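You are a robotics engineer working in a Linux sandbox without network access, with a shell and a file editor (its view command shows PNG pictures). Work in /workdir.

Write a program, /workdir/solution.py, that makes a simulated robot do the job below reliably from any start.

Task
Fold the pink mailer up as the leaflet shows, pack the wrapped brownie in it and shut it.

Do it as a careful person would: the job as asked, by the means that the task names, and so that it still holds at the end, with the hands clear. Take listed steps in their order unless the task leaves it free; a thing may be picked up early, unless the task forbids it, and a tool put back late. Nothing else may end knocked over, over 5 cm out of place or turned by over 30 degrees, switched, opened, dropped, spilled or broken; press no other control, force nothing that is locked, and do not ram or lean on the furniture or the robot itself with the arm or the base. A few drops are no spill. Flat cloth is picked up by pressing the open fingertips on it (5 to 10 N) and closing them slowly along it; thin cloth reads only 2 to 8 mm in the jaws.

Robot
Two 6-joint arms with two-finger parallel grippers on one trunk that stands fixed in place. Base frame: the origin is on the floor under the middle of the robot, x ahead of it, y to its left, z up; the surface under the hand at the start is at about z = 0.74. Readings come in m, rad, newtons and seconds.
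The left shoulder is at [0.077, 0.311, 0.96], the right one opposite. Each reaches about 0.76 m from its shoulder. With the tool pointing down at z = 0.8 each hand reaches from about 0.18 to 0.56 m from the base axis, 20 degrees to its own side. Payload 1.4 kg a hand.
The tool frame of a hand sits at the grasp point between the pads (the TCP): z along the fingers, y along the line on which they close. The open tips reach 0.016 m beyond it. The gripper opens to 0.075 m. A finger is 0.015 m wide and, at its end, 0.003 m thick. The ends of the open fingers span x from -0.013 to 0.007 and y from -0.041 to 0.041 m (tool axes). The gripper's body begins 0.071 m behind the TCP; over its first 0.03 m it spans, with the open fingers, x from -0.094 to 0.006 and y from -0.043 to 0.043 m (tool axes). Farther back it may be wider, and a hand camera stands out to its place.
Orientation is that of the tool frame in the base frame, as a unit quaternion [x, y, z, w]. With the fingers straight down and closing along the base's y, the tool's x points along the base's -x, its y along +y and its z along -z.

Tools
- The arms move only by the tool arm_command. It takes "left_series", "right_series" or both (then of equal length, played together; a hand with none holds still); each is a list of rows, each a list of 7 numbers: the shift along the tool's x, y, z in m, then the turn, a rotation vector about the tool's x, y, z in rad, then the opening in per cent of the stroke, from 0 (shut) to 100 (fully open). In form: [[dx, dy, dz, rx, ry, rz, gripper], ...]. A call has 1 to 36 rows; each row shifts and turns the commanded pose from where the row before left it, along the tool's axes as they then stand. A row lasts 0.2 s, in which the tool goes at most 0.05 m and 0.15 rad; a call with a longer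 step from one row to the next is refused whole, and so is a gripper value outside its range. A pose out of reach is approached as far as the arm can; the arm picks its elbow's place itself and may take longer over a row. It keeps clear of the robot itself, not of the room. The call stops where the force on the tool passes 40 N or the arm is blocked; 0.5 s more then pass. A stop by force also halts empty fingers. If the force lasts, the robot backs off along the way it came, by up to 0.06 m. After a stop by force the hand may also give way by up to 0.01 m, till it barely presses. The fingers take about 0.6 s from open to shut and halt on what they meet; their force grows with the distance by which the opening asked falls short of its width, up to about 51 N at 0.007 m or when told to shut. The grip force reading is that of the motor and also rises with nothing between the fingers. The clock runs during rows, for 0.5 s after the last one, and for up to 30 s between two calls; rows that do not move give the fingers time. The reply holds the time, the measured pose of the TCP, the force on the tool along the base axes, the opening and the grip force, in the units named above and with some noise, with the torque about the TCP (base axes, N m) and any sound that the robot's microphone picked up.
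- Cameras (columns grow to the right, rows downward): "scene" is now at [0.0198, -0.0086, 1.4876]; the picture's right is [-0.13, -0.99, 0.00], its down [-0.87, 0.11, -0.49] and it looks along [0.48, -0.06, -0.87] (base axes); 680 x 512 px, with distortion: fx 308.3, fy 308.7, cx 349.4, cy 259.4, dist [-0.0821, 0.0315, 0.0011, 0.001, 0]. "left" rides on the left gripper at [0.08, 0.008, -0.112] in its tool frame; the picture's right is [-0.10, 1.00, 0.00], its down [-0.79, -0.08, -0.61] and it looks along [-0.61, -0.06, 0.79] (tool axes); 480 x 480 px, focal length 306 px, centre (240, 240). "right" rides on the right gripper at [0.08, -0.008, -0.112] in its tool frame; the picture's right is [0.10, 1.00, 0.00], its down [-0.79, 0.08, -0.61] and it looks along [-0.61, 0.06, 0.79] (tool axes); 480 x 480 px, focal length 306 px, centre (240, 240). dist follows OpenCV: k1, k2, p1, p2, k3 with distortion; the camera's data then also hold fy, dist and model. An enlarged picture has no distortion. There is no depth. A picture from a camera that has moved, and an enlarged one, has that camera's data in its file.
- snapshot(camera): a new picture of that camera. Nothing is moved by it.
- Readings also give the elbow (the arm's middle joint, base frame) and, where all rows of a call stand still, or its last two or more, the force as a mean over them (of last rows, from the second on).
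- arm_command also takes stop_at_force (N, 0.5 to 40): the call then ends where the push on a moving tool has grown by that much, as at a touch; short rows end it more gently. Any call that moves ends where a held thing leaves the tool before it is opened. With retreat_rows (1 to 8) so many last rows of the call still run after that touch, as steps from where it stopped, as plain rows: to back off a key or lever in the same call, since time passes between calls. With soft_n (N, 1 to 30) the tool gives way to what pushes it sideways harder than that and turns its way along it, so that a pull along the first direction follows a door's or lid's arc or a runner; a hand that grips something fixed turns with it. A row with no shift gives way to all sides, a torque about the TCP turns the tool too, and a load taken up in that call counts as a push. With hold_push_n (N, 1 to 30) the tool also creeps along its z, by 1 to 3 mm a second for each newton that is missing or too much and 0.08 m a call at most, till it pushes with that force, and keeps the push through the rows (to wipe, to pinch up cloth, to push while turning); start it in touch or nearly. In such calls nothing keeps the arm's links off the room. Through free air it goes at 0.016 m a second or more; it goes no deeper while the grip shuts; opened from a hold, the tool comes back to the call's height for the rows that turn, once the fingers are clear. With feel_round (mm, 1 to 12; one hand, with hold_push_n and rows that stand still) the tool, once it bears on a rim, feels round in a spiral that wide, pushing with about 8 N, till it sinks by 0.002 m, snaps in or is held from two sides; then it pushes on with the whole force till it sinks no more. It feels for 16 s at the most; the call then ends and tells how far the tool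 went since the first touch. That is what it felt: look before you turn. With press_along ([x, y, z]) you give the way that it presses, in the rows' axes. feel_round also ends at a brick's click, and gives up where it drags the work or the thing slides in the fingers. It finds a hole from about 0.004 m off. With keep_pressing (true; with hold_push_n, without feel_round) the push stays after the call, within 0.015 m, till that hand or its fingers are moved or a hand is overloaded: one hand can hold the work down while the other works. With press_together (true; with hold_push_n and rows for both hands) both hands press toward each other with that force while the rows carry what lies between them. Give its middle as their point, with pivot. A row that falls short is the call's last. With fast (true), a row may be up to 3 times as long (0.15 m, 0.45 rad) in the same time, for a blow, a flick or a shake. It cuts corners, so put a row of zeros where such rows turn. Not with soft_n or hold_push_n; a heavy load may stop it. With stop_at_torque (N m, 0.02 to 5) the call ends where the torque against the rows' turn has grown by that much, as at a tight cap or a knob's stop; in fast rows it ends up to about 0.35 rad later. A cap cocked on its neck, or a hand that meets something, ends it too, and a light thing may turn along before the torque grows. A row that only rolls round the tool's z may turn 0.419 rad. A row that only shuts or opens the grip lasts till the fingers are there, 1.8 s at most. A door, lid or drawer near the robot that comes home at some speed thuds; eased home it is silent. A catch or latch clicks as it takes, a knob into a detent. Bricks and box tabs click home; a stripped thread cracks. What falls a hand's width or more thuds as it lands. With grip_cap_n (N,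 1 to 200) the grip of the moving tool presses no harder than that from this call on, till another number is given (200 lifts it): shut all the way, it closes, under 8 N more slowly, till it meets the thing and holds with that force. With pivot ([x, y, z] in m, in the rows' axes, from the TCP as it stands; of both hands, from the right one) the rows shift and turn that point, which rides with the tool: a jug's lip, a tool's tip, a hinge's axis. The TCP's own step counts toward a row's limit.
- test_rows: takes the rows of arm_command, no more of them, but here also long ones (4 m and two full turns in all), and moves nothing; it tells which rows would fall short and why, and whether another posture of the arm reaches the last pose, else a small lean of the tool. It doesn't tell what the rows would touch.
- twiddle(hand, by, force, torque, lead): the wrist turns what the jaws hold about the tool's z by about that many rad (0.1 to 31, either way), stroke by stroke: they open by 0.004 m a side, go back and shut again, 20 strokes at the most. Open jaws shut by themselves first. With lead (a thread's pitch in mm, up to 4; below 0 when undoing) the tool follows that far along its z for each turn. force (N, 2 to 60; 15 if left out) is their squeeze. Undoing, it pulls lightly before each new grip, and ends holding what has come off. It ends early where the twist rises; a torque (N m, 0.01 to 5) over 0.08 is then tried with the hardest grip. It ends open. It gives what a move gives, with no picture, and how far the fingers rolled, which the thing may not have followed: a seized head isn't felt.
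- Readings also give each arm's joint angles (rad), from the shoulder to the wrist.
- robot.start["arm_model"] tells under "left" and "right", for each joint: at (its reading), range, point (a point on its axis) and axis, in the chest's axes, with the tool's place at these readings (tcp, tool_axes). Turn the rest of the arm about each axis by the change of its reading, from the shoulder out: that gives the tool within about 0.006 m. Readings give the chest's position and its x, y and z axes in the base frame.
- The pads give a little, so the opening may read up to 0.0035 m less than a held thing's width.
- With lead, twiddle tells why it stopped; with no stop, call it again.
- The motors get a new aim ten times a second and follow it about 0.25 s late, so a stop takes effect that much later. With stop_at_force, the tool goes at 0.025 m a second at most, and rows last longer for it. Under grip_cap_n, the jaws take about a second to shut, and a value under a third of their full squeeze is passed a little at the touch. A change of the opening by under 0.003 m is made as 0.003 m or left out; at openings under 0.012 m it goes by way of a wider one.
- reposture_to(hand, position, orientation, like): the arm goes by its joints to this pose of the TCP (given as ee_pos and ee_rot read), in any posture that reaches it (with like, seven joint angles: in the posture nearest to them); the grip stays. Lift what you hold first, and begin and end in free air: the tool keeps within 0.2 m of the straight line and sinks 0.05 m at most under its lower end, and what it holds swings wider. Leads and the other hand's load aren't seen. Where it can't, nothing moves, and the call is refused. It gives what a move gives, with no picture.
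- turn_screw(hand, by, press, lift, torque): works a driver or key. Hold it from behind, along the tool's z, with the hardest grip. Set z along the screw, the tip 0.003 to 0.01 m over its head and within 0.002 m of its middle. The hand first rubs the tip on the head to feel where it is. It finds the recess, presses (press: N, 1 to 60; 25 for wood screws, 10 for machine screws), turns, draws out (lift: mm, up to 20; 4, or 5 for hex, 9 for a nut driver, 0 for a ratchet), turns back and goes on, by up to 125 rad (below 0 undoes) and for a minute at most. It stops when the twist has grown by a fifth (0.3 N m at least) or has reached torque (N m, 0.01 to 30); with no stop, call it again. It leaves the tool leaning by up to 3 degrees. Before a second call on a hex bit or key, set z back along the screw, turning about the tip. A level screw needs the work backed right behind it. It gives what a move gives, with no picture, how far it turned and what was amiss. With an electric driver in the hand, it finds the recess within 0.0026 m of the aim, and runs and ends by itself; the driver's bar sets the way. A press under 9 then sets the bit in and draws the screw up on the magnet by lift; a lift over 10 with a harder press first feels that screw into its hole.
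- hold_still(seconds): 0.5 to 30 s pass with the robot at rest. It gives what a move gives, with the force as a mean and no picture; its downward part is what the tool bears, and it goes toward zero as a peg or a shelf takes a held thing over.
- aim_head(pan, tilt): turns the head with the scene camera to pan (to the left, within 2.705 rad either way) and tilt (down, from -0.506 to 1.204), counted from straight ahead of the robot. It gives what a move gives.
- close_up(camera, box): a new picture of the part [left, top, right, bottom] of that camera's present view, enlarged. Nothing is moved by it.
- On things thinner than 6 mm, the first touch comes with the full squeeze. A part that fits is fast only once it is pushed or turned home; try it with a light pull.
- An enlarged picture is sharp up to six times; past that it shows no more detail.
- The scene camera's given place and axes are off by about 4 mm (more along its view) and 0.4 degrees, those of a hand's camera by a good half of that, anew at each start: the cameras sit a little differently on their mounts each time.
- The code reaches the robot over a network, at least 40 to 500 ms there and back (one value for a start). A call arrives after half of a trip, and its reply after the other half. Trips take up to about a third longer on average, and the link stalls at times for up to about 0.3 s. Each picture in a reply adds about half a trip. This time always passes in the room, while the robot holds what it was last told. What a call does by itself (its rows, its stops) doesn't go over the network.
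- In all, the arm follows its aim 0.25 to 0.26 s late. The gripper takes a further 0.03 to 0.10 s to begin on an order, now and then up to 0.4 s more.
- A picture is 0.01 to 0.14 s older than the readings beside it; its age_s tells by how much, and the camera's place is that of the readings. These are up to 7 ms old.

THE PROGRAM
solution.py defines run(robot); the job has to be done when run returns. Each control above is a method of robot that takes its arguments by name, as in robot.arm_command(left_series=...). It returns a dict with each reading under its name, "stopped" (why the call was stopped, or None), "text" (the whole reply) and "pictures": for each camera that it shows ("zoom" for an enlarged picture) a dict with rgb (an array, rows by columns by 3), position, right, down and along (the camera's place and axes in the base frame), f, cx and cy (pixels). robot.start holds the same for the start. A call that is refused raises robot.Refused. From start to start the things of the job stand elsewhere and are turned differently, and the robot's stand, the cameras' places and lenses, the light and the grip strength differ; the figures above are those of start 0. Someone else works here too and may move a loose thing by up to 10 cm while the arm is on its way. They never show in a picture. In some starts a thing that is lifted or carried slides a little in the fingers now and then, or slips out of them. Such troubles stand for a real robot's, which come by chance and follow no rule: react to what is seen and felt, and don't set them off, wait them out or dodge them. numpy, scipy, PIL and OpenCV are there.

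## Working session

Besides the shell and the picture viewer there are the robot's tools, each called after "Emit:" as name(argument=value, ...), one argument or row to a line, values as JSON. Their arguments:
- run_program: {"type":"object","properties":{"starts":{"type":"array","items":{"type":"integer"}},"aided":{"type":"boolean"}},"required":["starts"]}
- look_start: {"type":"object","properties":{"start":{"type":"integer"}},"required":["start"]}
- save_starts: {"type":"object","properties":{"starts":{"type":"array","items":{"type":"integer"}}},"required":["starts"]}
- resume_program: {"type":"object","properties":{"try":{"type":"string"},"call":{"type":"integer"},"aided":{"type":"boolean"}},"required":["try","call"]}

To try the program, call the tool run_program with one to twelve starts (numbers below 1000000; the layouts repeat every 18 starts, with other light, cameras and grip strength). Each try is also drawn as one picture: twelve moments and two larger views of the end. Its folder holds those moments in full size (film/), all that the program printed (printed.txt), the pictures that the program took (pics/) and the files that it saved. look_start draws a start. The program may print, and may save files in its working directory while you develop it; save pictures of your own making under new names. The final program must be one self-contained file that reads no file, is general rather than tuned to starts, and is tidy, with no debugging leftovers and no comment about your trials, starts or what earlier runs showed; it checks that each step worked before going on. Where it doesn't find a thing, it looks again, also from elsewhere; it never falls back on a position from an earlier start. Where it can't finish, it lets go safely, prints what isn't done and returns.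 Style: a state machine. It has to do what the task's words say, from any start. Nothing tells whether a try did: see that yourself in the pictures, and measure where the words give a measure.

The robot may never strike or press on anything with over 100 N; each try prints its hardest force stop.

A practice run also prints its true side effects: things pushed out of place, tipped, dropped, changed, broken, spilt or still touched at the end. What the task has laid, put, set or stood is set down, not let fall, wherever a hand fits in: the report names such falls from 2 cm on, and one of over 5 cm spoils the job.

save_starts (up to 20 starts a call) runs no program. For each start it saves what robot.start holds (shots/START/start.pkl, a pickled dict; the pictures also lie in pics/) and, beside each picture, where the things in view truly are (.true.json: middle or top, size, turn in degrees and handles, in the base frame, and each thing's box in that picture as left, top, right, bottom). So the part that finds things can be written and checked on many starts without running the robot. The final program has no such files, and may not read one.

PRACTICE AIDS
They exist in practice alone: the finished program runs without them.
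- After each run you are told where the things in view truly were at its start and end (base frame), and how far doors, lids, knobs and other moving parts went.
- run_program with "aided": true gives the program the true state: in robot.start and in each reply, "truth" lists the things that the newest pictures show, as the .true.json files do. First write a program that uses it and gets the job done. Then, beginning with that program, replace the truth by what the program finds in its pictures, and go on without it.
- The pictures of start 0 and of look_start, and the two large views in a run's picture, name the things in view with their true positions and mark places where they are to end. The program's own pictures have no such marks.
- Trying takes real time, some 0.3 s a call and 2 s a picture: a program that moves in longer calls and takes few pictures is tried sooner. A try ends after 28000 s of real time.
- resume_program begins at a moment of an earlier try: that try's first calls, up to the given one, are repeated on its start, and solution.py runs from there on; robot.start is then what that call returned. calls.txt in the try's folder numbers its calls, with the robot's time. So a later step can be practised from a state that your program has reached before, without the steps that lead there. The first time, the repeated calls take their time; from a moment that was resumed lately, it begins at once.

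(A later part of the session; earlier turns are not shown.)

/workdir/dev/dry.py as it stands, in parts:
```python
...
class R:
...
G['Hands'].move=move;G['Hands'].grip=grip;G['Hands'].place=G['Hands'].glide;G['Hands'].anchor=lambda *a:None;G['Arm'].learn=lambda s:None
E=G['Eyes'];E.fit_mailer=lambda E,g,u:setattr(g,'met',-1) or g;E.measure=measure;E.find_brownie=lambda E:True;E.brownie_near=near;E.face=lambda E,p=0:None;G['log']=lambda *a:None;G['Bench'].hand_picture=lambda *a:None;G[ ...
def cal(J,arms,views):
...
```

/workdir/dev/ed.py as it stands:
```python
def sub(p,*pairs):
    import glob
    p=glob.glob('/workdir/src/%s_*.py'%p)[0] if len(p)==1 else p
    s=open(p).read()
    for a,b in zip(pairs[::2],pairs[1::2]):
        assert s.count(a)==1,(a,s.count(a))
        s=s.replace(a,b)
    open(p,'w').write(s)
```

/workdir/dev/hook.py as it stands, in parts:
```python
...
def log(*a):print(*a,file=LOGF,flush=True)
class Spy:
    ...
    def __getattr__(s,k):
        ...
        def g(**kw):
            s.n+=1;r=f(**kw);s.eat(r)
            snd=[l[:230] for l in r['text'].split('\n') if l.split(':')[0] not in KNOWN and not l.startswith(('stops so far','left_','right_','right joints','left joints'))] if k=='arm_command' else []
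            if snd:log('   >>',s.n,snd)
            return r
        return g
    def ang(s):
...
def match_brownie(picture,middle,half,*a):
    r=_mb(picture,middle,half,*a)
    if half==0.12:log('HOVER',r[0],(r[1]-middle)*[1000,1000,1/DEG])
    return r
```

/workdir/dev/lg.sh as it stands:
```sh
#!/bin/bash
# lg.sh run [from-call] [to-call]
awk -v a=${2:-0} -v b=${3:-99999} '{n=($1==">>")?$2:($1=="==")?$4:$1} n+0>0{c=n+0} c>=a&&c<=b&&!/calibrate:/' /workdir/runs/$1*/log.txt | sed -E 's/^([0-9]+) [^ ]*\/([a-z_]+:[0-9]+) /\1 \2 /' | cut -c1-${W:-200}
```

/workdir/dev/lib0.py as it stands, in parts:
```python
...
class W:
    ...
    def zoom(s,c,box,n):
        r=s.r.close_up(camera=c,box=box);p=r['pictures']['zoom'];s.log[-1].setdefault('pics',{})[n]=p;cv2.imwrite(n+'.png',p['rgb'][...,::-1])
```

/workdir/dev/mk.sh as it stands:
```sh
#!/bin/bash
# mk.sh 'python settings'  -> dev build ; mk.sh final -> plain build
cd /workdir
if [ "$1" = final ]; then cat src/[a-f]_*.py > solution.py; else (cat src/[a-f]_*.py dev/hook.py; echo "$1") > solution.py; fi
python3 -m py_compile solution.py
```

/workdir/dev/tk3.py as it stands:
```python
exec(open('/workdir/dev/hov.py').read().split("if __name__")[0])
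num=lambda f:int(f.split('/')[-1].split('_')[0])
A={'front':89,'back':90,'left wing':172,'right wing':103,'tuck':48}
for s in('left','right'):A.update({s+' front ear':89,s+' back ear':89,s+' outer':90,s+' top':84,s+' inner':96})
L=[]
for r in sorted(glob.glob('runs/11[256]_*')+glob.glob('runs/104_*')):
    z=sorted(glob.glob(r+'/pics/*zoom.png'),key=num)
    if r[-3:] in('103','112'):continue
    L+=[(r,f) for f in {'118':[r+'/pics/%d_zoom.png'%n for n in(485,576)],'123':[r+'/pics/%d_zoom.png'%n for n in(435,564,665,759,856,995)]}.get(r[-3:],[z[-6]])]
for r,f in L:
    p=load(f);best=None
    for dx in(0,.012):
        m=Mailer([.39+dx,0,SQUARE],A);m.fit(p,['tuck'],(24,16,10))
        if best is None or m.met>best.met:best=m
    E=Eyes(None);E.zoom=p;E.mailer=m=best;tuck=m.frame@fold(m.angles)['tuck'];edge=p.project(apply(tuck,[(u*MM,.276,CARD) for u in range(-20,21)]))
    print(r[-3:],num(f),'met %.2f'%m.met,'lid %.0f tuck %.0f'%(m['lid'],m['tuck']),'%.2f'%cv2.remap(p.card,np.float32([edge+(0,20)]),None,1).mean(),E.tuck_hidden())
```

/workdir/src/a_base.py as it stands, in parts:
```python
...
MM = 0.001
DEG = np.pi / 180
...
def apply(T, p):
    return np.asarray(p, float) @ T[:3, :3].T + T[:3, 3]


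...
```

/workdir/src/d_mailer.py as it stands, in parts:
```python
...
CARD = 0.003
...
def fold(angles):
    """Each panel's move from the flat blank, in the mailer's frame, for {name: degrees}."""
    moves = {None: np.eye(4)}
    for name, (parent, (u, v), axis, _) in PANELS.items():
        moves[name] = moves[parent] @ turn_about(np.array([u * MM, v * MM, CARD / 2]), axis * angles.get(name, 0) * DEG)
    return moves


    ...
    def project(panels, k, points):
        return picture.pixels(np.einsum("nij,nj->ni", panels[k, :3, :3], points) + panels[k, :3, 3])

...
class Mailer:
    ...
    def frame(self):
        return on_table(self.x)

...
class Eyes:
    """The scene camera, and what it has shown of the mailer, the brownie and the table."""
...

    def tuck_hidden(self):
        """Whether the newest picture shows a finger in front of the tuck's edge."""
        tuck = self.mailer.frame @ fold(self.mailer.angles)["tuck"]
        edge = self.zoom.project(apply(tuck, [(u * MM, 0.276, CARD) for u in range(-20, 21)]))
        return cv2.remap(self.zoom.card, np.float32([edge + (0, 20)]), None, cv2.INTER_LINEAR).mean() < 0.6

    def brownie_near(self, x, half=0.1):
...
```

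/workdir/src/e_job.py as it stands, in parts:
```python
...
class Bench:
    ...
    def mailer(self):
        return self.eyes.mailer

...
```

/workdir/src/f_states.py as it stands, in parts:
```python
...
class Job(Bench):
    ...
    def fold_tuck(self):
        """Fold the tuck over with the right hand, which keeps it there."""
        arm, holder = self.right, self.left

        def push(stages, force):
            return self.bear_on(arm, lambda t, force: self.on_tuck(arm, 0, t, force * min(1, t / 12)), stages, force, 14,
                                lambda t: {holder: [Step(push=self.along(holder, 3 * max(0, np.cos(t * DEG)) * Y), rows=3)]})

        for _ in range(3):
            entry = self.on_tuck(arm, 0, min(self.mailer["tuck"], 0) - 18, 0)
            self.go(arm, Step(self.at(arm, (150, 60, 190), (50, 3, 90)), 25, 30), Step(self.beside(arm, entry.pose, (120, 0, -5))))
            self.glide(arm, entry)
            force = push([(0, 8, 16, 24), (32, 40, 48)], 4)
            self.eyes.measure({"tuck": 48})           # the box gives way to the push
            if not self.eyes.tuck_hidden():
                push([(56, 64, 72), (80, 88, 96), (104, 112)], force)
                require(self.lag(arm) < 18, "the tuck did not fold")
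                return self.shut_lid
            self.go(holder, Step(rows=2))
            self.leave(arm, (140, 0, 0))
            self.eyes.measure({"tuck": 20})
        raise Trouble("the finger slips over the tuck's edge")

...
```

View /workdir/view/a.png

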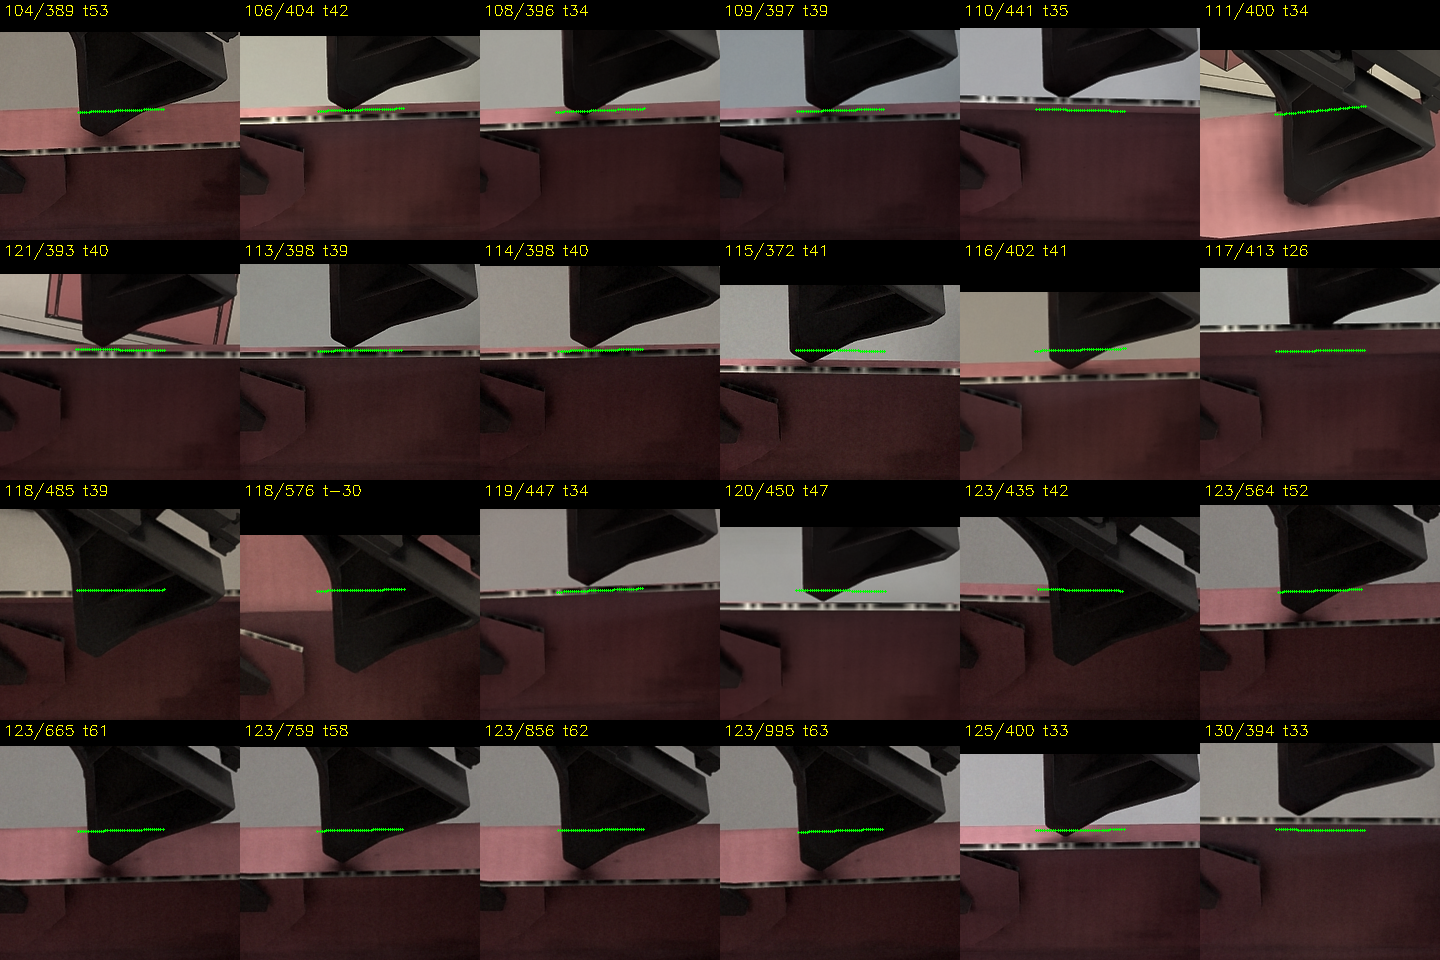

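```bash
cd /workdir && python3 - <<'EOF'
exec(open('dev/ed.py').read())
sub('d','''    def tuck_hidden(self):
        """Whether the newest picture shows a finger in front of the tuck's edge."""
        tuck = self.mailer.frame @ fold(self.mailer.angles)["tuck"]
        edge = self.zoom.project(apply(tuck, [(u * MM, 0.276, CARD) for u in range(-20, 21)]))
        return cv2.remap(self.zoom.card, np.float32([edge + (0, 20)]), None, cv2.INTER_LINEAR).mean() < 0.6
''','''    def lid_hidden(self):
        """Whether the newest picture shows a finger in front of the standing lid, where the tuck should hide it."""
        lid = self.mailer.frame @ fold(self.mailer.angles)["lid"]
        patch = [self.zoom.project(apply(lid, [(u * MM, v * MM, CARD) for v in range(184, 208)])) for u in range(-25, 26)]
        return cv2.remap(self.zoom.card, np.float32(patch), None, cv2.INTER_LINEAR).mean(1).min() < 0.15
''')
sub('f','self.eyes.tuck_hidden()','self.eyes.lid_hidden()')
s=open('dev/tk3.py').read()
s=s[:s.index("    E=Eyes(None)")]+'''    E=Eyes(None);E.zoom=p;E.mailer=m=best;lid=m.frame@fold(m.angles)['lid']
    patch=[p.project(apply(lid,[(u*MM,v*MM,CARD) for v in range(184,208)])) for u in range(-25,26)]
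    print(r[-3:],num(f),'met %.2f'%m.met,'lid %.0f tuck %.0f'%(m['lid'],m['tuck']),'%.2f'%cv2.remap(p.card,np.float32(patch),None,1).mean(1).min(),E.lid_hidden())
'''
s=s.replace("'123':[","'111':[z[-7],z[-6]],'123':[")
open('dev/tk3.py','w').write(s)
s=open('dev/dry.py').read()
s=s.replace("G['Bench'].hand_picture=lambda *a:None;","G['Bench'].hand_picture=lambda *a:R();E.lid_hidden=lambda E:False;")
open('dev/dry.py','w').write(s)
s=open('dev/hook.py').read()
s=s.replace("    return r\n","    if half==0.11:log('SLIDE',r[0],(r[1]-middle)*[1000,1000,1/DEG])\n    return r\n") if False else s.replace("if half==0.12:log('HOVER',","if half in(0.12,0.11):log('HOVER' if half==0.12 else 'SLIDE',")
s+="\n_wrap(Eyes,'lid_hidden',lambda E,r:log('HIDDEN',r))\n"
open('dev/hook.py','w').write(s)
EOF
cat dev/hov.py | head -20; OMP_NUM_THREADS=1 python3 dev/tk3.py; OMP_NUM_THREADS=1 python3 dev/dry.py 10 -f
```

```text
import sys,glob,json,cv2,numpy as np
G={'__name__':'sol'};exec(compile(''.join(open(f).read() for f in sorted(glob.glob('/workdir/src/[a-f]_*.py'))),'solution.py','exec'),G);globals().update({k:v for k,v in G.items() if k[0]!='_'})
def load(f,**k):
    d=json.load(open(f[:-3]+'json'));d['rgb']=cv2.imread(f)[...,::-1];return Picture(d,**k)
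if __name__=='__main__':
  for n in '034 172 413 431 449 536'.split():
    p=load('runs/112_start112/pics/%s_right.png'%n,gripper=True);mid=np.array([.522,-.212,np.pi/2]) if n>'1' else np.array([.37,-.178,26*DEG])
    s,x=match_brownie(p,mid,.12,.002,mid[2]+np.arange(-24,25,4)*DEG);print(n,round(s,2),((x-mid)*[1e3,1e3,1/DEG]).round(),p.pose[:3,3].round(3))
104 389 met 0.77 lid 5 tuck 53 0.75 False
106 404 met 0.75 lid -3 tuck 42 1.00 False
108 396 met 0.63 lid 2 tuck 34 1.00 False
109 397 met 0.66 lid 4 tuck 39 1.00 False
110 441 met 0.68 lid -2 tuck 35 1.00 False
111 394 met 0.57 lid 2 tuck 42 0.98 False
111 400 met 0.67 lid -2 tuck 34 0.16 False
121 393 met 0.74 lid -4 tuck 40 1.00 False
113 398 met 0.77 lid 0 tuck 39 1.00 False
114 398 met 0.77 lid -2 tuck 40 1.00 False
115 372 met 0.53 lid -2 tuck 41 0.96 False
116 402 met 0.46 lid 1 tuck 41 0.75 False
117 413 met 0.66 lid 0 tuck 26 1.00 False
118 485 met 0.51 lid -0 tuck 39 0.05 True
118 576 met 0.60 lid -2 tuck -30 0.08 True
119 447 met 0.65 lid 5 tuck 34 1.00 False
120 450 met 0.56 lid -4 tuck 47 1.00 False
123 435 met 0.70 lid 0 tuck 42 0.19 False
123 564 met 0.73 lid 1 tuck 52 0.80 False
123 665 met 0.72 lid 0 tuck 61 0.68 False
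123 759 met 0.74 lid -0 tuck 58 0.65 False
123 856 met 0.72 lid 2 tuck 62 0.63 False
123 995 met 0.72 lid -0 tuck 63 0.55 False
125 400 met 0.71 lid -2 tuck 33 1.00 False
130 394 met 0.72 lid -3 tuck 33 1.00 False
start 10 [0.364, 0.242, 0.741] -61.0 [0.493, -0.058, 0.754] 177.0
   clear_brownie [1, 3] [364. 242. -61.] [493. -58. 177.]
   clear_brownie [8, 90] [364. 242. -61.] [ 520. -230.  -90.]
   square_up [17, 204] [330.   0. -90.] [ 520. -230.  -90.]
  TROUBLE the lid cannot be made out [('check_shut', 1803), ('measure_lid', 1048), ('require', 27)]
```

```bash
cd /workdir && sed -i 's/cv2.INTER_LINEAR).mean(1).min() < 0.15/cv2.INTER_LINEAR).mean(1).min() < 0.35/' src/d_mailer.py && grep -n "min() < 0.35" src/d_mailer.py && dev/mk.sh 'MAXSET=4'
```

```text
358:        return cv2.remap(self.zoom.card, np.float32(patch), None, cv2.INTER_LINEAR).mean(1).min() < 0.35
```

Emit:
run_program(
  starts=[118],
  aided=true,
)

```text
start 118: the program ran to its end; ended at 1258 s after 522 calls; force stops 0; side effects: none; picture: runs/117_start118/film.png
truly, at the start (base frame, m): pink mailer middle [0.364, 0.242, 0.741], turned -61.0 degrees; wrapped brownie middle [0.493, -0.058, 0.754], turned 177.0 degrees; pink mailer inside top [0.367, 0.243, 0.743], turned -61.0 degrees; pink mailer left front ear middle [0.237, 0.296, 0.741], turned to -0.0 degrees (shut 90.0, open 0.0); pink mailer left outer wall middle [0.306, 0.344, 0.741], turned to -0.0 degrees (shut 90.0, open 0.0); pink mailer left wall top middle [0.29, 0.372, 0.741], turned to 0.0 degrees (shut 90.0, open 0.0); pink mailer front wall middle [0.29, 0.2, 0.741], turned to 0.0 degrees (shut 90.0, open 0.0); pink mailer left inner wall middle [0.275, 0.4, 0.741], turned to 0.0 degrees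 (shut 90.0, open 0.0); pink mailer left back ear middle [0.383, 0.378, 0.741], turned to 0.0 degrees (shut 90.0, open 0.0); pink mailer back wall middle [0.439, 0.284, 0.741], turned to -0.0 degrees (shut 90.0, open 0.0); pink mailer right front ear middle [0.345, 0.105, 0.741], turned to -0.0 degrees (shut 90.0, open 0.0); pink mailer right outer wall middle [0.422, 0.139, 0.741], turned to -0.0 degrees (shut 90.0, open 0.0); pink mailer left lid wing middle [0.464, 0.411, 0.741], turned to 0.0 degrees (shut 90.0, open 0.0); pink mailer right back ear middle [0.491, 0.187, 0.741], turned to 0.0 degrees (shut 90.0, open 0.0); pink mailer lid middle [0.512, 0.325, 0.741], turned to -0.0 degrees (shut 90.0, open 0.0); pink mailer right wall top middle [0.438, 0.111, 0.741], turned to 0.0 degrees (shut 90.0, open 0.0)
truly, at the end (base frame, m): pink mailer middle [0.409, 0.003, 0.741], turned -88.0 degrees; pink mailer inside top [0.413, 0.003, 0.743], turned -88.0 degrees; pink mailer right wall top middle [0.412, -0.082, 0.8], turned to 85.0 degrees (shut 90.0, open 0.0); pink mailer right front ear middle [0.38, -0.083, 0.769], turned to 89.5 degrees (shut 90.0, open 0.0); pink mailer left wall top middle [0.406, 0.088, 0.8], turned to 82.3 degrees (shut 90.0, open 0.0); pink mailer left front ear middle [0.374, 0.087, 0.769], turned to 89.5 degrees (shut 90.0, open 0.0); pink mailer right outer wall middle [0.412, -0.086, 0.771], turned to 89.5 degrees (shut 90.0, open 0.0); pink mailer right inner wall middle [0.412, -0.079, 0.772], turned to 94.3 degrees (shut 90.0, open 0.0); pink mailer left outer wall middle [0.406, 0.091, 0.771], turned to 89.6 degrees (shut 90.0, open 0.0); pink mailer right lid wing middle [0.412, -0.069, 0.776], turned to 103.1 degrees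 (shut 90.0, open 0.0); pink mailer left inner wall middle [0.406, 0.084, 0.772], turned to 96.9 degrees (shut 90.0, open 0.0); pink mailer left lid wing middle [0.407, 0.075, 0.776], turned to 103.2 degrees (shut 90.0, open 0.0); pink mailer right back ear middle [0.443, -0.081, 0.769], turned to 89.5 degrees (shut 90.0, open 0.0); pink mailer left back ear middle [0.437, 0.089, 0.769], turned to 89.5 degrees (shut 90.0, open 0.0); pink mailer front wall middle [0.352, 0.001, 0.77], turned to 89.4 degrees (shut 90.0, open 0.0); pink mailer tuck flap middle [0.355, 0.001, 0.769], turned to 88.0 degrees (shut 90.0, open 0.0)
truly, parts that move: pink mailer left front ear turns from 90 (shut) to 0 (open) degrees: -0 at the start, -0.8 to 172 on the way, 89.5 at the end; pink mailer left outer wall turns from 90 (shut) to 0 (open) degrees: -0 at the start, -0.1 to 90.5 on the way, 89.6 at the end; pink mailer left wall top turns from 90 (shut) to 0 (open) degrees: 0 at the start, 0 to 99.4 on the way, 82.3 at the end; pink mailer front wall turns from 90 (shut) to 0 (open) degrees: 0 at the start, 0 to 92.4 on the way, 89.4 at the end; pink mailer left inner wall turns from 90 (shut) to 0 (open) degrees: 0 at the start, 0 to 108.8 on the way, 96.9 at the end; pink mailer left back ear turns from 90 (shut) to 0 (open) degrees: 0 at the start, -45.9 to 164.3 on the way, 89.5 at the end; pink mailer back wall turns from 90 (shut) to 0 (open) degrees: -0 at the start, -0.1 to 153.8 on the way, 90.9 at the end; pink mailer right front ear turns from 90 (shut) to 0 (open) degrees: -0 at the start, -0 to 171.8 on the way, 89.5 at the end
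pack: the fingers missed the brownie
pack: the fingers missed the brownie
pack: the fingers missed the brownie
The brownie is packed and the mailer is shut.
find_thin@0 clear_bro@9 clear_bro@21 square_up@42 lift_wing@93 lift_lid@107 raise_bac@122 bend_fron@135 raise_fro@179 fold_left@190 fold_righ@211 set_back@223 fold_righ@242 flatten_w@270 fold_left@277 pack@311 recover@322 pack@341 recover@361 pack@372 recover@389 pack@400 fold_wing@435 fold_tuck@465 shut_lid@489 check_shu@515 522
```

```bash
cd /workdir; uptime; W=220 dev/lg.sh 117_start118 9 44 | tail -40; echo ......; W=220 dev/lg.sh 117_start118 311 435
```

```text
 17:51:34 up 20:42,  0 users,  load average: 0.30, 0.15, 0.15
== clear_brownie call 9 t 2.6
11 BROWNIE True [482. -65.  -3.] ([0.493, -0.058, 0.754], 177.0, 0)
CAL True [(4, array([ 0.6,  0.6, -1. ]), array([-32.9,  -2.6,   1.4]), array([-17. , -13.4,  18.9, -96.8, -24.8, -16.3]))]
== clear_brownie call 21 t 40.2
23 BROWNIE True [482. -65.  -3.] ([0.493, -0.058, 0.754], 177.0, 0)
24 take_brownie:1302 R(314,-48,52) m(-3,-1,-1) g75 
25 take_brownie:1302 R(314,-47,51) m(-3,0,-1) g75 
26 take_brownie:1302 R(315,-46,52) m(-1,1,-0) g75 
27 take_brownie:1302 R(316,-46,52) m(-1,0,0) g75 
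HOVER 0.5577278137207031 [4. 0. 0.]
29 take_brownie:1308 R(320,-37,9) m(-3,-2,-2) g75 
30 take_brownie:1309 R(320,-36,9) m(-3,-0,-2) g52:6 
31 set_brownie:1330 R(432,-67,20) m(-2,-1,-3) g52:6 brownie(516,-173,764,91,1) 
32 set_brownie:1332 R(432,-65,15) m(-2,0,-0) g52:6 brownie(517,-172,758,90,1) 
33 set_brownie:1332 R(432,-66,13) m(-2,-1,-2) g52:6 
34 set_brownie:1332 R(433,-65,13) m(-1,-0,-2) g52:7 
35 set_brownie:1332 R(433,-65,14) m(-1,-0,-1) g52:7 brownie(517,-172,760,90,1) 
36 set_brownie:1333 R(433,-64,11) m(-1,2,0) g52:6 brownie(518,-172,755,90,1) 
37 set_brownie:1334 R(433,-64,11) m(-1,1,0) g75 
38 set_brownie:1335 R(422,-57,79) m(1,1,-1) g75 
39 set_brownie:1336 R(422,-59,79) m(0,-1,-0) g75 
40 park:1016 R(453,-341,191) m(0,9,1) g75 
41 BROWNIE True [ 505. -177.   90.] ([0.518, -0.172, 0.754], 90.0, 0)
42 SEE clear_brownie:1463/measure:849 [356.7 235.2 -61. ] err[-7.3 -6.8 -0. ] met0.86 wr0.00 
== square_up call 42 t 79.8
43 drag:1131 L(-140,49,67) m(3,-1,-4) g0 R(172,-74,49) m(4,-5,-6) g0 
44 drag:1132 L(-130,36,12) m(0,-4,-1) g0 R(132,-42,13) m(2,-2,0) g0 
......
311 SEE old_left_side:1686/measure:849 [390.1  -1.  -90.8] err[-7.9 -6.  -0.8] met0.76 wr0.00 RO90/90 RI100/93
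== pack call 311 t 789.2
312 park:1016 R(325,-110,190) m(-5,5,-0) g24 
314 BROWNIE True [ 495. -175.  105.] ([0.508, -0.169, 0.754], 106.0, 0)
316 take_brownie:1302 R(186,110,51) m(2,-1,-2) g74 
317 take_brownie:1302 R(185,111,50) m(1,-0,-2) g74 
318 take_brownie:1302 R(185,112,52) m(0,1,0) g74 
319 take_brownie:1302 R(185,112,52) m(-0,1,0) g74 
HOVER 0.7738625407218933 [ 6. -2.  4.]
321 take_brownie:1308 R(172,123,44) m(-7,8,33) g74 box(397,11,744,-90,2) 
322 take_brownie:1309 R(167,124,28) m(-11,10,17) g38 box(368,29,741,-87,0) brownie(513,-168,754,107,0) 
!! SETBACK 322
== recover call 322 t 812.0
323 free_hands:1811 L(-189,-14,132) m(-0,0,0) g24 R(166,125,29) m(-1,1,0) g38 
324 let_go:1003 L(-189,-13,132) m(-0,0,-0) g24 
325 let_go:1004 L(-189,-14,132) m(1,-0,0) g42 
326 let_go:1006 L(-228,-31,200) m(-0,4,1) g42 
327 park:1016 L(-329,-124,189) m(1,1,-1) g42 
328 let_go:1003 R(166,126,29) m(-1,1,0) g38 
329 let_go:1004 R(164,127,29) m(-2,1,1) g56 
330 let_go:1006 R(183,131,107) m(-4,5,1) g56 
331 park:1016 R(326,-110,192) m(-4,6,2) g56 
332 SEE recover:1844/measure:849 [382.3  14.3 -93.3] err[ 14.3 -14.7  -6.3] met0.15 wr0.30 RI100/93 LO84/90 LT6/83 LI4/96
333 SEE recover:1844/measure:849 [382.   13.8 -93.1] err[ 14.  -15.2  -6.1] met0.15 wr0.30 RI100/93 LO83/90 LT7/83 LI7/96
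334 SEE recover:1844/measure:849 [387.6  12.3 -86.9] err[ 19.6 -16.7   0.1] met0.28 wr0.19 RI100/93 LO77/90 LT77/83 LI48/96
335 SEE recover:1844/measure:849 [388.5  -6.  -87. ] err[ 20.5 -35.   -0. ] met0.13 wr0.34 RI100/93 LO58/90 LT30/83 LI72/96
337 SEE recover:1844/measure:857 [360.1  23.5 -86.8] err[-7.9 -5.5  0.2] met0.63 wr0.01 RI100/93 LO90/90 LT5/83 LI-0/96
338 SEE recover:1844/measure:857 [359.   23.1 -86.8] err[-9.  -5.9  0.2] met0.75 wr0.00 RI100/93 LO90/90 LT85/83 LI15/96
339 SEE recover:1844/measure:857 [358.7  23.3 -86.8] err[-9.3 -5.7  0.2] met0.77 wr0.00 RI100/93 LO90/90 LT51/83 LI53/96
340 SEE recover:1844/measure:857 [360.1  23.4 -86.8] err[-7.9 -5.6  0.2] met0.74 wr0.00 RI100/93 LO90/90 LT70/83 LI97/96
341 SEE recover:1844/measure:862 [359.   23.4 -86.8] err[-9.  -5.6  0.2] met0.78 wr0.00 RI100/93 LO90/90 LT60/83 LI53/96
== pack call 341 t 830.7
342 pinch:1061 L(-86,-62,115) m(-1,0,1) g33 
344 pinch:1062 L(-85,-20,39) m(0,-0,-1) g33 
345 pinch:1063 L(-84,-20,39) m(1,0,-1) g9:59 box(368,27,742,-87,0) 
346 slide_back:1152 L(-60,14,38) m(0,-1,-0) g9:59 box(397,3,742,-90,0) 
347 SEE 61/slide_back:1154/measure:849 [388.6  -2.7 -90.4] err[-8.4 -5.7 -0.4] met0.68 wr0.05 RI100/93 LT60/83 LI53/98
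348 let_go:1003 L(-86,-20,39) m(0,0,0) g9:59 
349 let_go:1004 L(-86,-20,39) m(0,0,0) g24 LT=83
350 let_go:1006 L(-82,-50,102) m(5,5,3) g24 
351 park:1016 L(-332,-119,189) m(-0,2,-1) g24 
352 park:1016 R(328,-117,191) m(-1,-0,1) g56 
354 BROWNIE True [ 501. -173.  105.] ([0.513, -0.167, 0.754], 106.0, 0)
355 take_brownie:1302 R(183,118,54) m(1,1,2) g74 
356 take_brownie:1302 R(182,118,51) m(0,1,-1) g74 
357 take_brownie:1302 R(181,118,53) m(-1,1,1) g74 
358 take_brownie:1302 R(181,115,53) m(-1,-2,1) g74 
HOVER 0.7698379755020142 [ 6. -2.  4.]
360 take_brownie:1308 R(166,126,45) m(-9,6,34) g74 box(396,9,744,-89,2) RW=-2
361 take_brownie:1309 R(161,141,40) m(-15,21,29) g38 box(389,10,754,-85,13) RW=-6
!! SETBACK 361
== recover call 361 t 909.5
362 free_hands:1811 L(-335,-121,192) m(-1,-0,0) g24 R(158,144,40) m(-3,3,-0) g39 
363 park:1016 L(-334,-120,191) m(-2,1,1) g24 
364 let_go:1003 R(156,145,38) m(-2,1,-1) g39 box(388,10,756,-84,15) RW=-4
365 let_go:1004 R(152,146,39) m(-5,3,-0) g57 box(383,12,757,-84,14) 
366 let_go:1006 R(177,144,117) m(-5,3,2) g57 box(393,7,741,-75,0) back=90 RW=-2
367 park:1016 R(324,-114,193) m(-4,2,3) g57 
368 SEE recover:1844/measure:849 [386.    1.3 -75.7] err[-7.  -5.7 -0.7] met0.81 wr0.00 RI100/94 LO90/90 LT118/83 LI-0/97
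369 SEE recover:1844/measure:849 [385.8   1.3 -75.7] err[-7.2 -5.7 -0.7] met0.81 wr0.00 RI100/94 LO90/90 LT120/83 LI7/97
370 SEE recover:1844/measure:849 [385.9   1.2 -75.7] err[-7.1 -5.8 -0.7] met0.78 wr0.00 RI100/94 LO90/90 LT58/83 LI61/97
371 SEE recover:1844/measure:849 [385.8   1.2 -75.7] err[-7.2 -5.8 -0.7] met0.80 wr0.00 RBE82/90 RI100/94 LO90/90 LT47/83 LI98/97
372 SEE recover:1844/measure:862 [385.9   1.3 -75.7] err[-7.1 -5.7 -0.7] met0.82 wr0.00 RI100/94 LBE83/90 LO90/90 LT121/83 LI7/97
== pack call 372 t 921.7
373 pinch:1061 L(-85,-72,109) m(-0,-3,-1) g33 
374 pinch:1062 L(-83,-20,41) m(2,0,1) g33 
375 pinch:1063 L(-83,-20,41) m(2,0,1) g9:58 box(394,4,742,-75,0) LI=98
376 slide_back:1152 L(-84,4,39) m(-1,-1,-1) g9:59 box(397,3,742,-90,0) 
377 SEE 61/slide_back:1154/measure:849 [389.1  -2.9 -90.2] err[-7.9 -5.9 -0.2] met0.67 wr0.02 RI101/94 LBE83/90 LT121/82 LI7/98
378 let_go:1003 L(-87,-21,39) m(-0,0,-0) g9:59 
379 let_go:1004 L(-86,-21,39) m(0,-0,-0) g24 
380 let_go:1006 L(-83,-55,99) m(4,6,2) g24 
381 park:1016 L(-326,-116,188) m(6,5,-2) g24 
382 park:1016 R(327,-119,191) m(-1,-1,1) g57 
384 BROWNIE True [ 501. -173.  105.] ([0.513, -0.167, 0.754], 106.0, 0)
385 take_brownie:1302 R(180,115,53) m(-2,-1,1) g74 
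386 take_brownie:1302 R(181,116,52) m(-1,-0,0) g74 
HOVER 0.7750424742698669 [ 6. -2.  4.]
388 take_brownie:1308 R(168,120,45) m(-8,0,34) g74 box(397,8,742,-89,0) 
389 take_brownie:1309 R(161,133,41) m(-15,13,30) g37 box(393,11,750,-85,9) RW=-8
!! SETBACK 389
== recover call 389 t 968.1
390 free_hands:1811 L(-330,-121,190) m(0,0,0) g24 R(159,134,41) m(-2,2,0) g37 box(389,8,751,-82,10) RW=-2
391 park:1016 L(-331,-121,190) m(2,-0,0) g24 
392 let_go:1003 R(158,135,41) m(-0,1,-1) g37 
393 let_go:1004 R(156,136,42) m(-3,2,1) g55 box(388,8,749,-82,7) 
394 let_go:1006 R(181,139,121) m(-2,4,3) g55 box(395,5,741,-77,0) 
395 park:1016 R(324,-116,192) m(-3,2,2) g55 
396 SEE recover:1844/measure:849 [387.4  -1.  -77.2] err[-7.6 -6.  -0.2] met0.78 wr0.00 RI101/94 LBE83/90 LO90/90 LT117/82 LI-0/97
397 SEE recover:1844/measure:849 [387.3  -1.  -77.3] err[-7.7 -6.  -0.3] met0.77 wr0.00 RI101/94 LBE83/90 LO90/90 LT120/82 LI7/97
398 SEE recover:1844/measure:849 [387.3  -1.  -77.3] err[-7.7 -6.  -0.3] met0.76 wr0.00 RI101/94 LBE83/90 LO90/90 LT65/82 LI50/97
399 SEE recover:1844/measure:849 [387.4  -1.  -77.3] err[-7.6 -6.  -0.3] met0.74 wr0.00 RBE82/90 RI101/94 LO90/90 LT79/82 LI97/97
400 SEE recover:1844/measure:862 [387.5  -1.1 -77.2] err[-7.5 -6.1 -0.2] met0.79 wr0.00 RI101/94 LBE83/90 LO90/90 LT119/82 LI-1/97
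== pack call 400 t 979.8
401 pinch:1061 R(83,-78,108) m(-2,-10,-2) g34 
402 pinch:1062 R(85,-24,43) m(-0,-4,3) g34 
403 pinch:1063 R(84,-22,43) m(-1,-2,3) g9:59 RI=95
404 slide_back:1152 R(74,-39,44) m(-3,-1,1) g9:59 box(395,9,742,-89,0) 
405 SEE 61/slide_back:1154/measure:849 [388.5   3.8 -89.1] err[-6.5 -5.2 -0.1] met0.90 wr0.05 RI101/95 LT119/82 LI-1/97
406 let_go:1003 R(85,-24,46) m(-0,0,1) g9:58 
407 let_go:1004 R(84,-23,47) m(-1,1,2) g24 
408 let_go:1006 R(80,-60,105) m(-5,4,3) g24 
409 park:1016 R(326,-116,191) m(-6,8,1) g24 
410 park:1016 R(330,-123,190) m(-2,0,0) g24 
412 BROWNIE True [ 501. -173.  105.] ([0.513, -0.167, 0.754], 106.0, 0)
413 take_brownie:1302 R(190,112,52) m(-1,-1,-0) g75 
414 take_brownie:1302 R(190,113,52) m(-1,-0,-0) g75 
415 take_brownie:1302 R(190,113,52) m(-1,-0,-0) g75 
HOVER 0.7770254015922546 [ 6. -2.  4.]
417 take_brownie:1308 R(187,118,44) m(2,1,33) g75 
418 take_brownie:1309 R(183,114,4) m(-1,-3,-7) g52:6 box(387,57,741,-93,0) brownie(509,-168,754,106,0) 
419 pack:1703 R(216,-17,32) m(1,-7,-3) g52:6 brownie(380,-203,782,88,17) 
420 SEE pack:1704/measure:849 [377.8   9.9 -93.1] err[ -9.2 -47.1  -0.1] met0.19 wr0.42 RI101/94 LT119/82
422 SEE pack:1704/measure:857 [380.2  51.1 -93. ] err[-6.8 -5.9  0. ] met0.79 wr0.00 RI101/94 LT119/82
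423 pack:1706 R(-1,-9,94) m(-5,-1,2) g52:7 brownie(375,61,842,85,19) 
SLIDE 0.6276771426200867 [4. 0. 0.]
425 pack:1708 R(7,10,26) m(-1,-3,0) g52:6 brownie(394,53,775,84,18) 
426 pack:1708 R(6,11,27) m(-2,-2,1) g52:7 
427 pack:1708 R(9,9,23) m(1,-4,-3) g52:6 brownie(392,50,772,84,18) 
428 pack:1708 R(9,9,24) m(1,-4,-2) g52:6 
SLIDE 0.5423073768615723 [4. 0. 0.]
430 pack:1710 R(5,12,20) m(-3,-2,2) g52:7 brownie(395,55,769,84,18) 
431 pack:1711 R(4,13,21) m(-4,-1,3) g59 brownie(397,55,757,83,0) 
432 pack:1712 R(170,-27,121) m(-0,3,1) g59 
433 pack:1713 R(168,-29,120) m(-2,1,-0) g59 
434 SEE pack:1714/measure:849 [379.4  51.1 -93. ] err[-7.6 -5.9 -0. ] met0.83 wr0.05 RBE83/90 RI101/94 LT119/82
435 BROWNIE True [389.4  49.1  82.5] ([0.398, 0.055, 0.757], 83.0, 0)
== fold_wings call 435 t 1057.1
```

```bash
cd /workdir && ls -l --time-style=full-iso state | awk '{print $7,$9}' | sort | tail -32 | cut -c1-8,19-70; grep -n "brownie(" runs/117_start118/log.txt | sed -n 5,14p | cut -c1-220; W=200 dev/lg.sh 117_start118 435 530
```

```text
13:05:58 clear_brownie_22_57.0_290358564817.pkl
13:06:50 square_up_42_104.1_290410433788.pkl
13:10:42 lift_wing_88_282.8_290642661905.pkl
13:11:32 lift_lid_101_320.3_290692513518.pkl
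13:12:33 raise_back_114_360.9_290753330538.pkl
13:13:50 bend_front_127_412.3_290830176904.pkl
13:17:06 raise_front_171_533.2_291026053350.pkl
17:01:57 clear_brownie_9_2.6_304517526980.pkl
17:02:57 clear_brownie_21_40.2_304577622085.pkl
17:04:03 square_up_42_79.8_304643611952.pkl
17:08:55 lift_wing_93_243.2_304935275081.pkl
17:09:51 lift_lid_107_274.7_304991248078.pkl
17:11:04 raise_back_122_311.4_305064510039.pkl
17:12:26 bend_front_135_354.9_305146048371.pkl
17:16:07 raise_front_179_449.9_305367887763.pkl
17:17:18 fold_left_ears_190_477.4_305438767316.pkl
17:20:17 fold_right_ears_211_533.7_305617790378.pkl
17:22:15 set_back_223_574.1_305735840624.pkl
17:24:05 fold_right_side_242_614.9_305845102080.pkl
17:27:56 flatten_wing_270_695.8_306076074598.pkl
17:28:45 fold_left_side_277_713.7_306125745132.pkl
17:32:04 pack_311_789.2_306324432051.pkl
17:32:37 recover_322_812.0_306357407868.pkl
17:34:39 pack_341_830.7_306479595279.pkl
17:35:57 recover_361_909.5_306557014815.pkl
17:36:54 pack_372_921.7_306614644723.pkl
17:38:10 recover_389_968.1_306690708952.pkl
17:39:08 pack_400_979.8_306748985430.pkl
17:41:20 fold_wings_435_1057.1_306880042215.pkl
17:44:23 fold_tuck_465_1127.2_307063253878.pkl
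17:47:04 shut_lid_489_1179.1_307224964944.pkl
17:49:10 check_shut_515_1233.1_307350206857.pkl
30:36 clear_brownie:1458/set_brownie:1333 R(433,-64,11) m(-1,2,0) g52:6 brownie(518,-172,755,90,1) 
163:182 raise_front:1589 R(41,-68,23) m(-3,-2,-2) g42 F3.2/8 box(411,12,741,-80,0) brownie(524,-172,754,93,0) front=48 back=85
164:183 raise_front:1590 R(41,-56,35) m(-3,0,2) g7:2 box(413,12,741,-79,0) brownie(526,-171,754,93,0) front=79
202:219 right_ears:1613/fold_ears:1197/fold_ear:1218 R(96,98,26) m(-8,4,12) g0 brownie(529,-154,754,89,0) 
203:220 right_ears:1613/fold_ears:1197/fold_ear:1219 R(45,53,30) m(-5,3,4) g0 F1.1/10 brownie(507,-167,754,106,0) back=70 RBE=164
232:247 side:1644/roll_side:1266/get_under_side:1233 L(-35,-51,35) m(5,7,3) g2:59 F5.0/9 box(413,-4,752,-90,6) brownie(507,-169,754,106,0) front=92 back=88 RO=12 LO=1
307:322 pack:1702/take_brownie:1309 R(167,124,28) m(-11,10,17) g38 box(368,29,741,-87,0) brownie(513,-168,754,107,0) 
407:418 pack:1702/take_brownie:1309 R(183,114,4) m(-1,-3,-7) g52:6 box(387,57,741,-93,0) brownie(509,-168,754,106,0) 
408:419 pack:1703 R(216,-17,32) m(1,-7,-3) g52:6 brownie(380,-203,782,88,17) 
411:423 pack:1706 R(-1,-9,94) m(-5,-1,2) g52:7 brownie(375,61,842,85,19) 
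435 BROWNIE True [389.4  49.1  82.5] ([0.398, 0.055, 0.757], 83.0, 0)
== fold_wings call 435 t 1057.1
436 pinch:1061 L(-85,-75,108) m(-0,-6,-2) g33 
437 pinch:1062 L(-85,-21,41) m(0,-1,1) g33 
438 pinch:1063 L(-84,-20,41) m(1,-0,1) g9:58 box(387,55,742,-93,0) 
439 slide_back:1152 L(-35,-11,41) m(-2,0,0) g9:59 box(399,7,742,-89,0) brownie(409,7,757,86,0) 
440 SEE 61/slide_back:1154/measure:849 [391.2   1.4 -89.7] err[-7.8 -5.6 -0.7] met0.87 wr0.13 RI102/94 LBE84/90 LT118/82 LI-2/98
441 let_go:1003 L(-85,-21,41) m(0,-0,0) g9:60 
442 let_go:1004 L(-85,-21,41) m(0,-0,0) g24 
443 let_go:1006 L(-80,-57,102) m(5,3,3) g24 
444 park:1016 L(-326,-119,189) m(3,1,-1) g24 
445 fold_wings:1724 L(-170,1,137) m(-0,1,-3) g37 
446 pinch:1061 L(-125,57,155) m(-2,1,-2) g37 
447 pinch:1062 L(-47,59,117) m(3,3,2) g37 
448 pinch:1063 L(-47,59,117) m(3,3,2) g2:59 box(401,7,741,-90,0) lid=1
449 fold_wings:1730 R(174,8,137) m(4,8,-3) g7 
450 SEE fold_wings:1731/measure:849 [393.5   1.5 -89.9] err[-7.5 -5.5  0.1] met0.75 wr0.06 RI102/94 LT118/82 LI-2/97
451 squeeze_wing:1381 R(143,73,130) m(-2,1,-0) g7 
452 squeeze_wing:1382 R(112,71,114) m(-3,-1,-1) g4 brownie(411,7,757,87,0) RW=1
453 squeeze_wing:1384 R(75,39,114) m(-4,-5,-1) g51 F2.1/5 box(399,5,742,-90,0) brownie(409,5,757,86,0) RW=99
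454 squeeze_wing:1385 R(46,50,112) m(1,-3,-3) g12 F0.0/10 RW=165
455 squeeze_wing:1386 R(46,52,112) m(0,-1,-3) g6:27 F0.0/9 RW=172
456 fold_wings:1737 L(-46,56,116) m(4,2,1) g8 box(400,9,742,-91,0) brownie(410,8,757,85,0) 
457 fold_wings:1738 L(-139,61,136) m(1,4,1) g8 
458 squeeze_wing:1381 L(-146,76,130) m(-1,4,0) g8 
459 squeeze_wing:1382 L(-117,74,116) m(-2,1,1) g4 
460 squeeze_wing:1384 L(-80,45,115) m(-1,0,-0) g51 F2.1/6 brownie(408,9,757,86,0) LW=92
461 squeeze_wing:1385 L(-49,56,114) m(-4,4,-1) g10 F0.0/10 box(402,11,742,-92,0) brownie(412,10,757,84,0) LW=169
462 squeeze_wing:1386 L(-49,56,114) m(-3,3,-1) g6:42 F0.0/8 box(403,9,742,-90,0) brownie(412,8,757,86,0) LW=172
463 release_wing:1392 R(44,59,113) m(-1,6,-2) g10 F0.0/7 box(405,4,742,-87,0) brownie(414,5,757,88,0) 
464 release_wing:1393 R(149,24,132) m(-1,2,2) g73 box(405,2,741,-87,0) brownie(413,2,757,89,0) RW=104
465 SEE fold_wings:1741/measure:849 [397.3  -4.3 -87.3] err[-7.7 -6.3 -0.3] met0.74 wr0.07 RW104/104 RI102/94 LBE83/90 LT118/82 LI-2/97
== fold_tuck call 465 t 1127.2
466 fold_tuck:1756 R(99,98,199) m(-6,4,2) g30 
467 fold_tuck:1757 R(-19,94,205) m(-4,1,3) g30 
468 bear_on:1341 R(-22,71,229) m(-6,4,23) g36 F4.0/12 L(-49,57,114) m(0,6,-1) g5:38 F2.7/9 box(409,0,741,-87,0) brownie(417,1,757,89,0) lid=3 tuck=36
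469 bear_on:1350 R(-18,56,221) m(-3,-11,15) g36 F5.3/15 tuck=32
470 bear_on:1341 R(-18,30,206) m(-2,-25,8) g44 F4.9/4 L(-48,59,114) m(1,8,-1) g5:38 F2.0/9 box(411,0,742,-87,0) brownie(419,0,757,89,0) tuck=15
471 SEE fold_tuck:1759/measure:849 [403.7  -6.2 -87.3] err[-7.3 -6.2 -0.3] met0.73 wr0.08 tuck18/15 RBE83/90 LBE83/90 LT118/82 LI-3/97
HIDDEN True
472 fold_tuck:1764 L(-49,52,114) m(2,7,-1) g5:38 
473 leave:999 R(125,52,195) m(2,3,-2) g44 
474 SEE fold_tuck:1766/measure:849 [403.8  -6.5 -87.1] err[-7.2 -6.5 -0.1] met0.65 wr0.07 tuck18/15 RBE83/90 LBE82/90 LT118/82 LI-3/97
475 fold_tuck:1756 R(99,97,199) m(-6,4,3) g30 
476 fold_tuck:1757 R(-21,103,207) m(-6,10,5) g30 
477 bear_on:1341 R(-17,60,197) m(-1,-7,-10) g36 F4.0/17 L(-52,48,114) m(-1,3,-1) g5:38 F2.7/8 box(406,2,743,-88,1) brownie(413,3,758,88,1) tuck=22
478 bear_on:1341 R(-18,58,206) m(-2,2,9) g43 F3.0/16 L(-53,47,113) m(-1,3,-2) g5:38 F2.0/7 box(405,4,742,-88,0) tuck=33
479 bear_on:1350 R(-17,55,202) m(-1,-0,5) g43 F3.9/6 
480 bear_on:1350 R(-17,55,202) m(-1,-0,5) g43 F4.7/3 
481 bear_on:1350 R(-17,54,202) m(-1,-1,5) g43 F5.5/11 
482 SEE fold_tuck:1759/measure:849 [397.   -2.3 -87.8] err[-8.  -6.3  0.2] met0.80 wr0.08 tuck33/32 RBE83/90 LBE82/90 LT118/82 LI-3/97
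HIDDEN False
483 bear_on:1341 R(-13,44,172) m(3,-6,-12) g49 F5.7/6 L(-49,52,112) m(-2,1,-3) g5:38 F0.9/8 brownie(411,4,757,88,0) tuck=86
484 bear_on:1341 R(-16,42,163) m(1,-4,-6) g49 F3.9/6 L(-49,51,113) m(-1,0,-2) g5:38 box(403,4,741,-88,0) tuck=102
485 bear_on:1341 R(-18,42,164) m(-2,1,6) g39 F3.0/16 L(-49,51,112) m(-2,0,-3) g5:38 
486 bear_on:1350 R(-18,43,164) m(-2,2,6) g39 F3.8/14 
487 bear_on:1350 R(-18,44,164) m(-2,3,6) g39 F4.6/11 
488 bear_on:1350 R(-18,46,164) m(-2,4,5) g39 F5.4/12 lid=1 tuck=104
489 bear_on:1350 R(-19,47,163) m(-2,5,5) g39 F6.2/10 tuck=107
== shut_lid call 489 t 1179.1
490 release_wing:1392 L(-49,50,113) m(-1,-1,-2) g12 LW=160
491 release_wing:1393 L(-147,25,128) m(3,3,-2) g73 box(407,3,741,-89,0) brownie(415,3,757,87,0) LW=104
492 SEE shut_lid:1774/measure:849 [399.7  -3.3 -89.1] err[-7.3 -6.3 -0.1] met0.75 wr0.06 RBE83/90 RI102/94 LBE83/90 LW98/104 LT118/82 LI-3/97
493 shut_lid:1776 L(-7,75,12) m(3,-1,-0) g0 
494 shut_lid:1778 L(-9,66,3) m(1,1,-3) g0 
495 shut_lid:1778 L(-9,64,3) m(1,-0,-3) g0 
496 shut_lid:1778 L(-9,65,2) m(1,0,-4) g0 
497 shut_lid:1778 L(-10,64,3) m(0,-1,-3) g0 
498 shut_lid:1779 L(-12,64,-2) m(-2,-1,-4) g0 F10.0/17 
499 SEE shut_lid:1780/measure:849 [399.8  -3.5 -89. ] err[-7.2 -6.5 -0. ] met0.75 wr0.06 RBE83/90 RI101/94 LBE83/90 LW96/104 LT118/82 LI-3/97
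500 bear_on:1341 R(-16,20,145) m(0,1,-1) g38 F4.5/14 lid=12 tuck=114
501 bear_on:1341 R(-16,13,140) m(0,9,5) g38:2 F4.5/13 lid=17
502 bear_on:1350 R(-16,12,139) m(0,8,4) g38:3 F4.8/13 
503 bear_on:1350 R(-16,11,139) m(0,8,4) g38:3 F5.2/6 
504 bear_on:1350 R(-16,11,139) m(0,7,4) g38:3 F5.7/10 
505 bear_on:1350 R(-16,10,138) m(0,6,3) g39:3 F6.0/11 
506 shut_lid:1782 R(-16,4,136) m(0,-0,1) g33:6 F6.0/3 lid=25
507 shut_lid:1789 R(-16,5,136) m(0,1,-0) g33:5 F4.3/2 
508 bear_on:1341 R(-15,-23,107) m(1,1,0) g33:5 F4.3/7 lid=50
509 bear_on:1341 R(-15,-30,93) m(2,0,1) g27:6 F4.3/5 box(409,2,741,-88,0) lid=63
510 bear_on:1341 R(-14,-36,76) m(2,-2,-4) g24:5 F4.3/7 lid=76
511 shut_lid:1793 R(-19,-46,81) m(-2,2,0) g61 F1.3/8 brownie(417,3,757,87,0) tuck=100
512 shut_lid:1794 R(-19,-46,82) m(-2,2,0) g61 F1.3/8 
513 shut_lid:1795 R(-12,-53,56) m(5,-2,-6) g60 F12.0/16 lid=92 tuck=88
514 leave:999 R(9,-46,138) m(-4,4,5) g61 
515 leave:999 L(-99,101,45) m(1,7,3) g0 
== check_shut call 515 t 1233.1
516 park:1016 L(-332,-124,193) m(3,0,3) g0 R(322,-128,190) m(-3,7,-0) g61 
517 SEE 3/measure_lid:1040/measure:849 [401.   -3.7 -88.5] err[-8.  -6.7 -0.5] met0.80 wr0.00 lid49/92 tuck59/88 RI102/94 LBE83/90 LW96/103 LT118/82 LI-2/97
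518 SEE 3/measure_lid:1040/measure:849 [400.6  -3.3 -88.5] err[-8.4 -6.3 -0.5] met0.78 wr0.01 lid121/92 tuck58/88 RBE83/90 RI101/94 LW96/103 LT118/82 LI-3/97
519 SEE 3/measure_lid:1040/measure:849 [400.7  -2.1 -88.5] err[-8.3 -5.1 -0.5] met0.80 wr0.00 lid96/92 tuck90/88 RBE82/90 RI103/94 LW96/103 LT118/82 LI-3/97
520 measure_lid:1041 R(144,1,214) m(-1,1,-1) g73 
522 park:1016 R(323,-137,190) m(-1,3,0) g73 
522 LID 89.16715019282175 90.1568763711201
```

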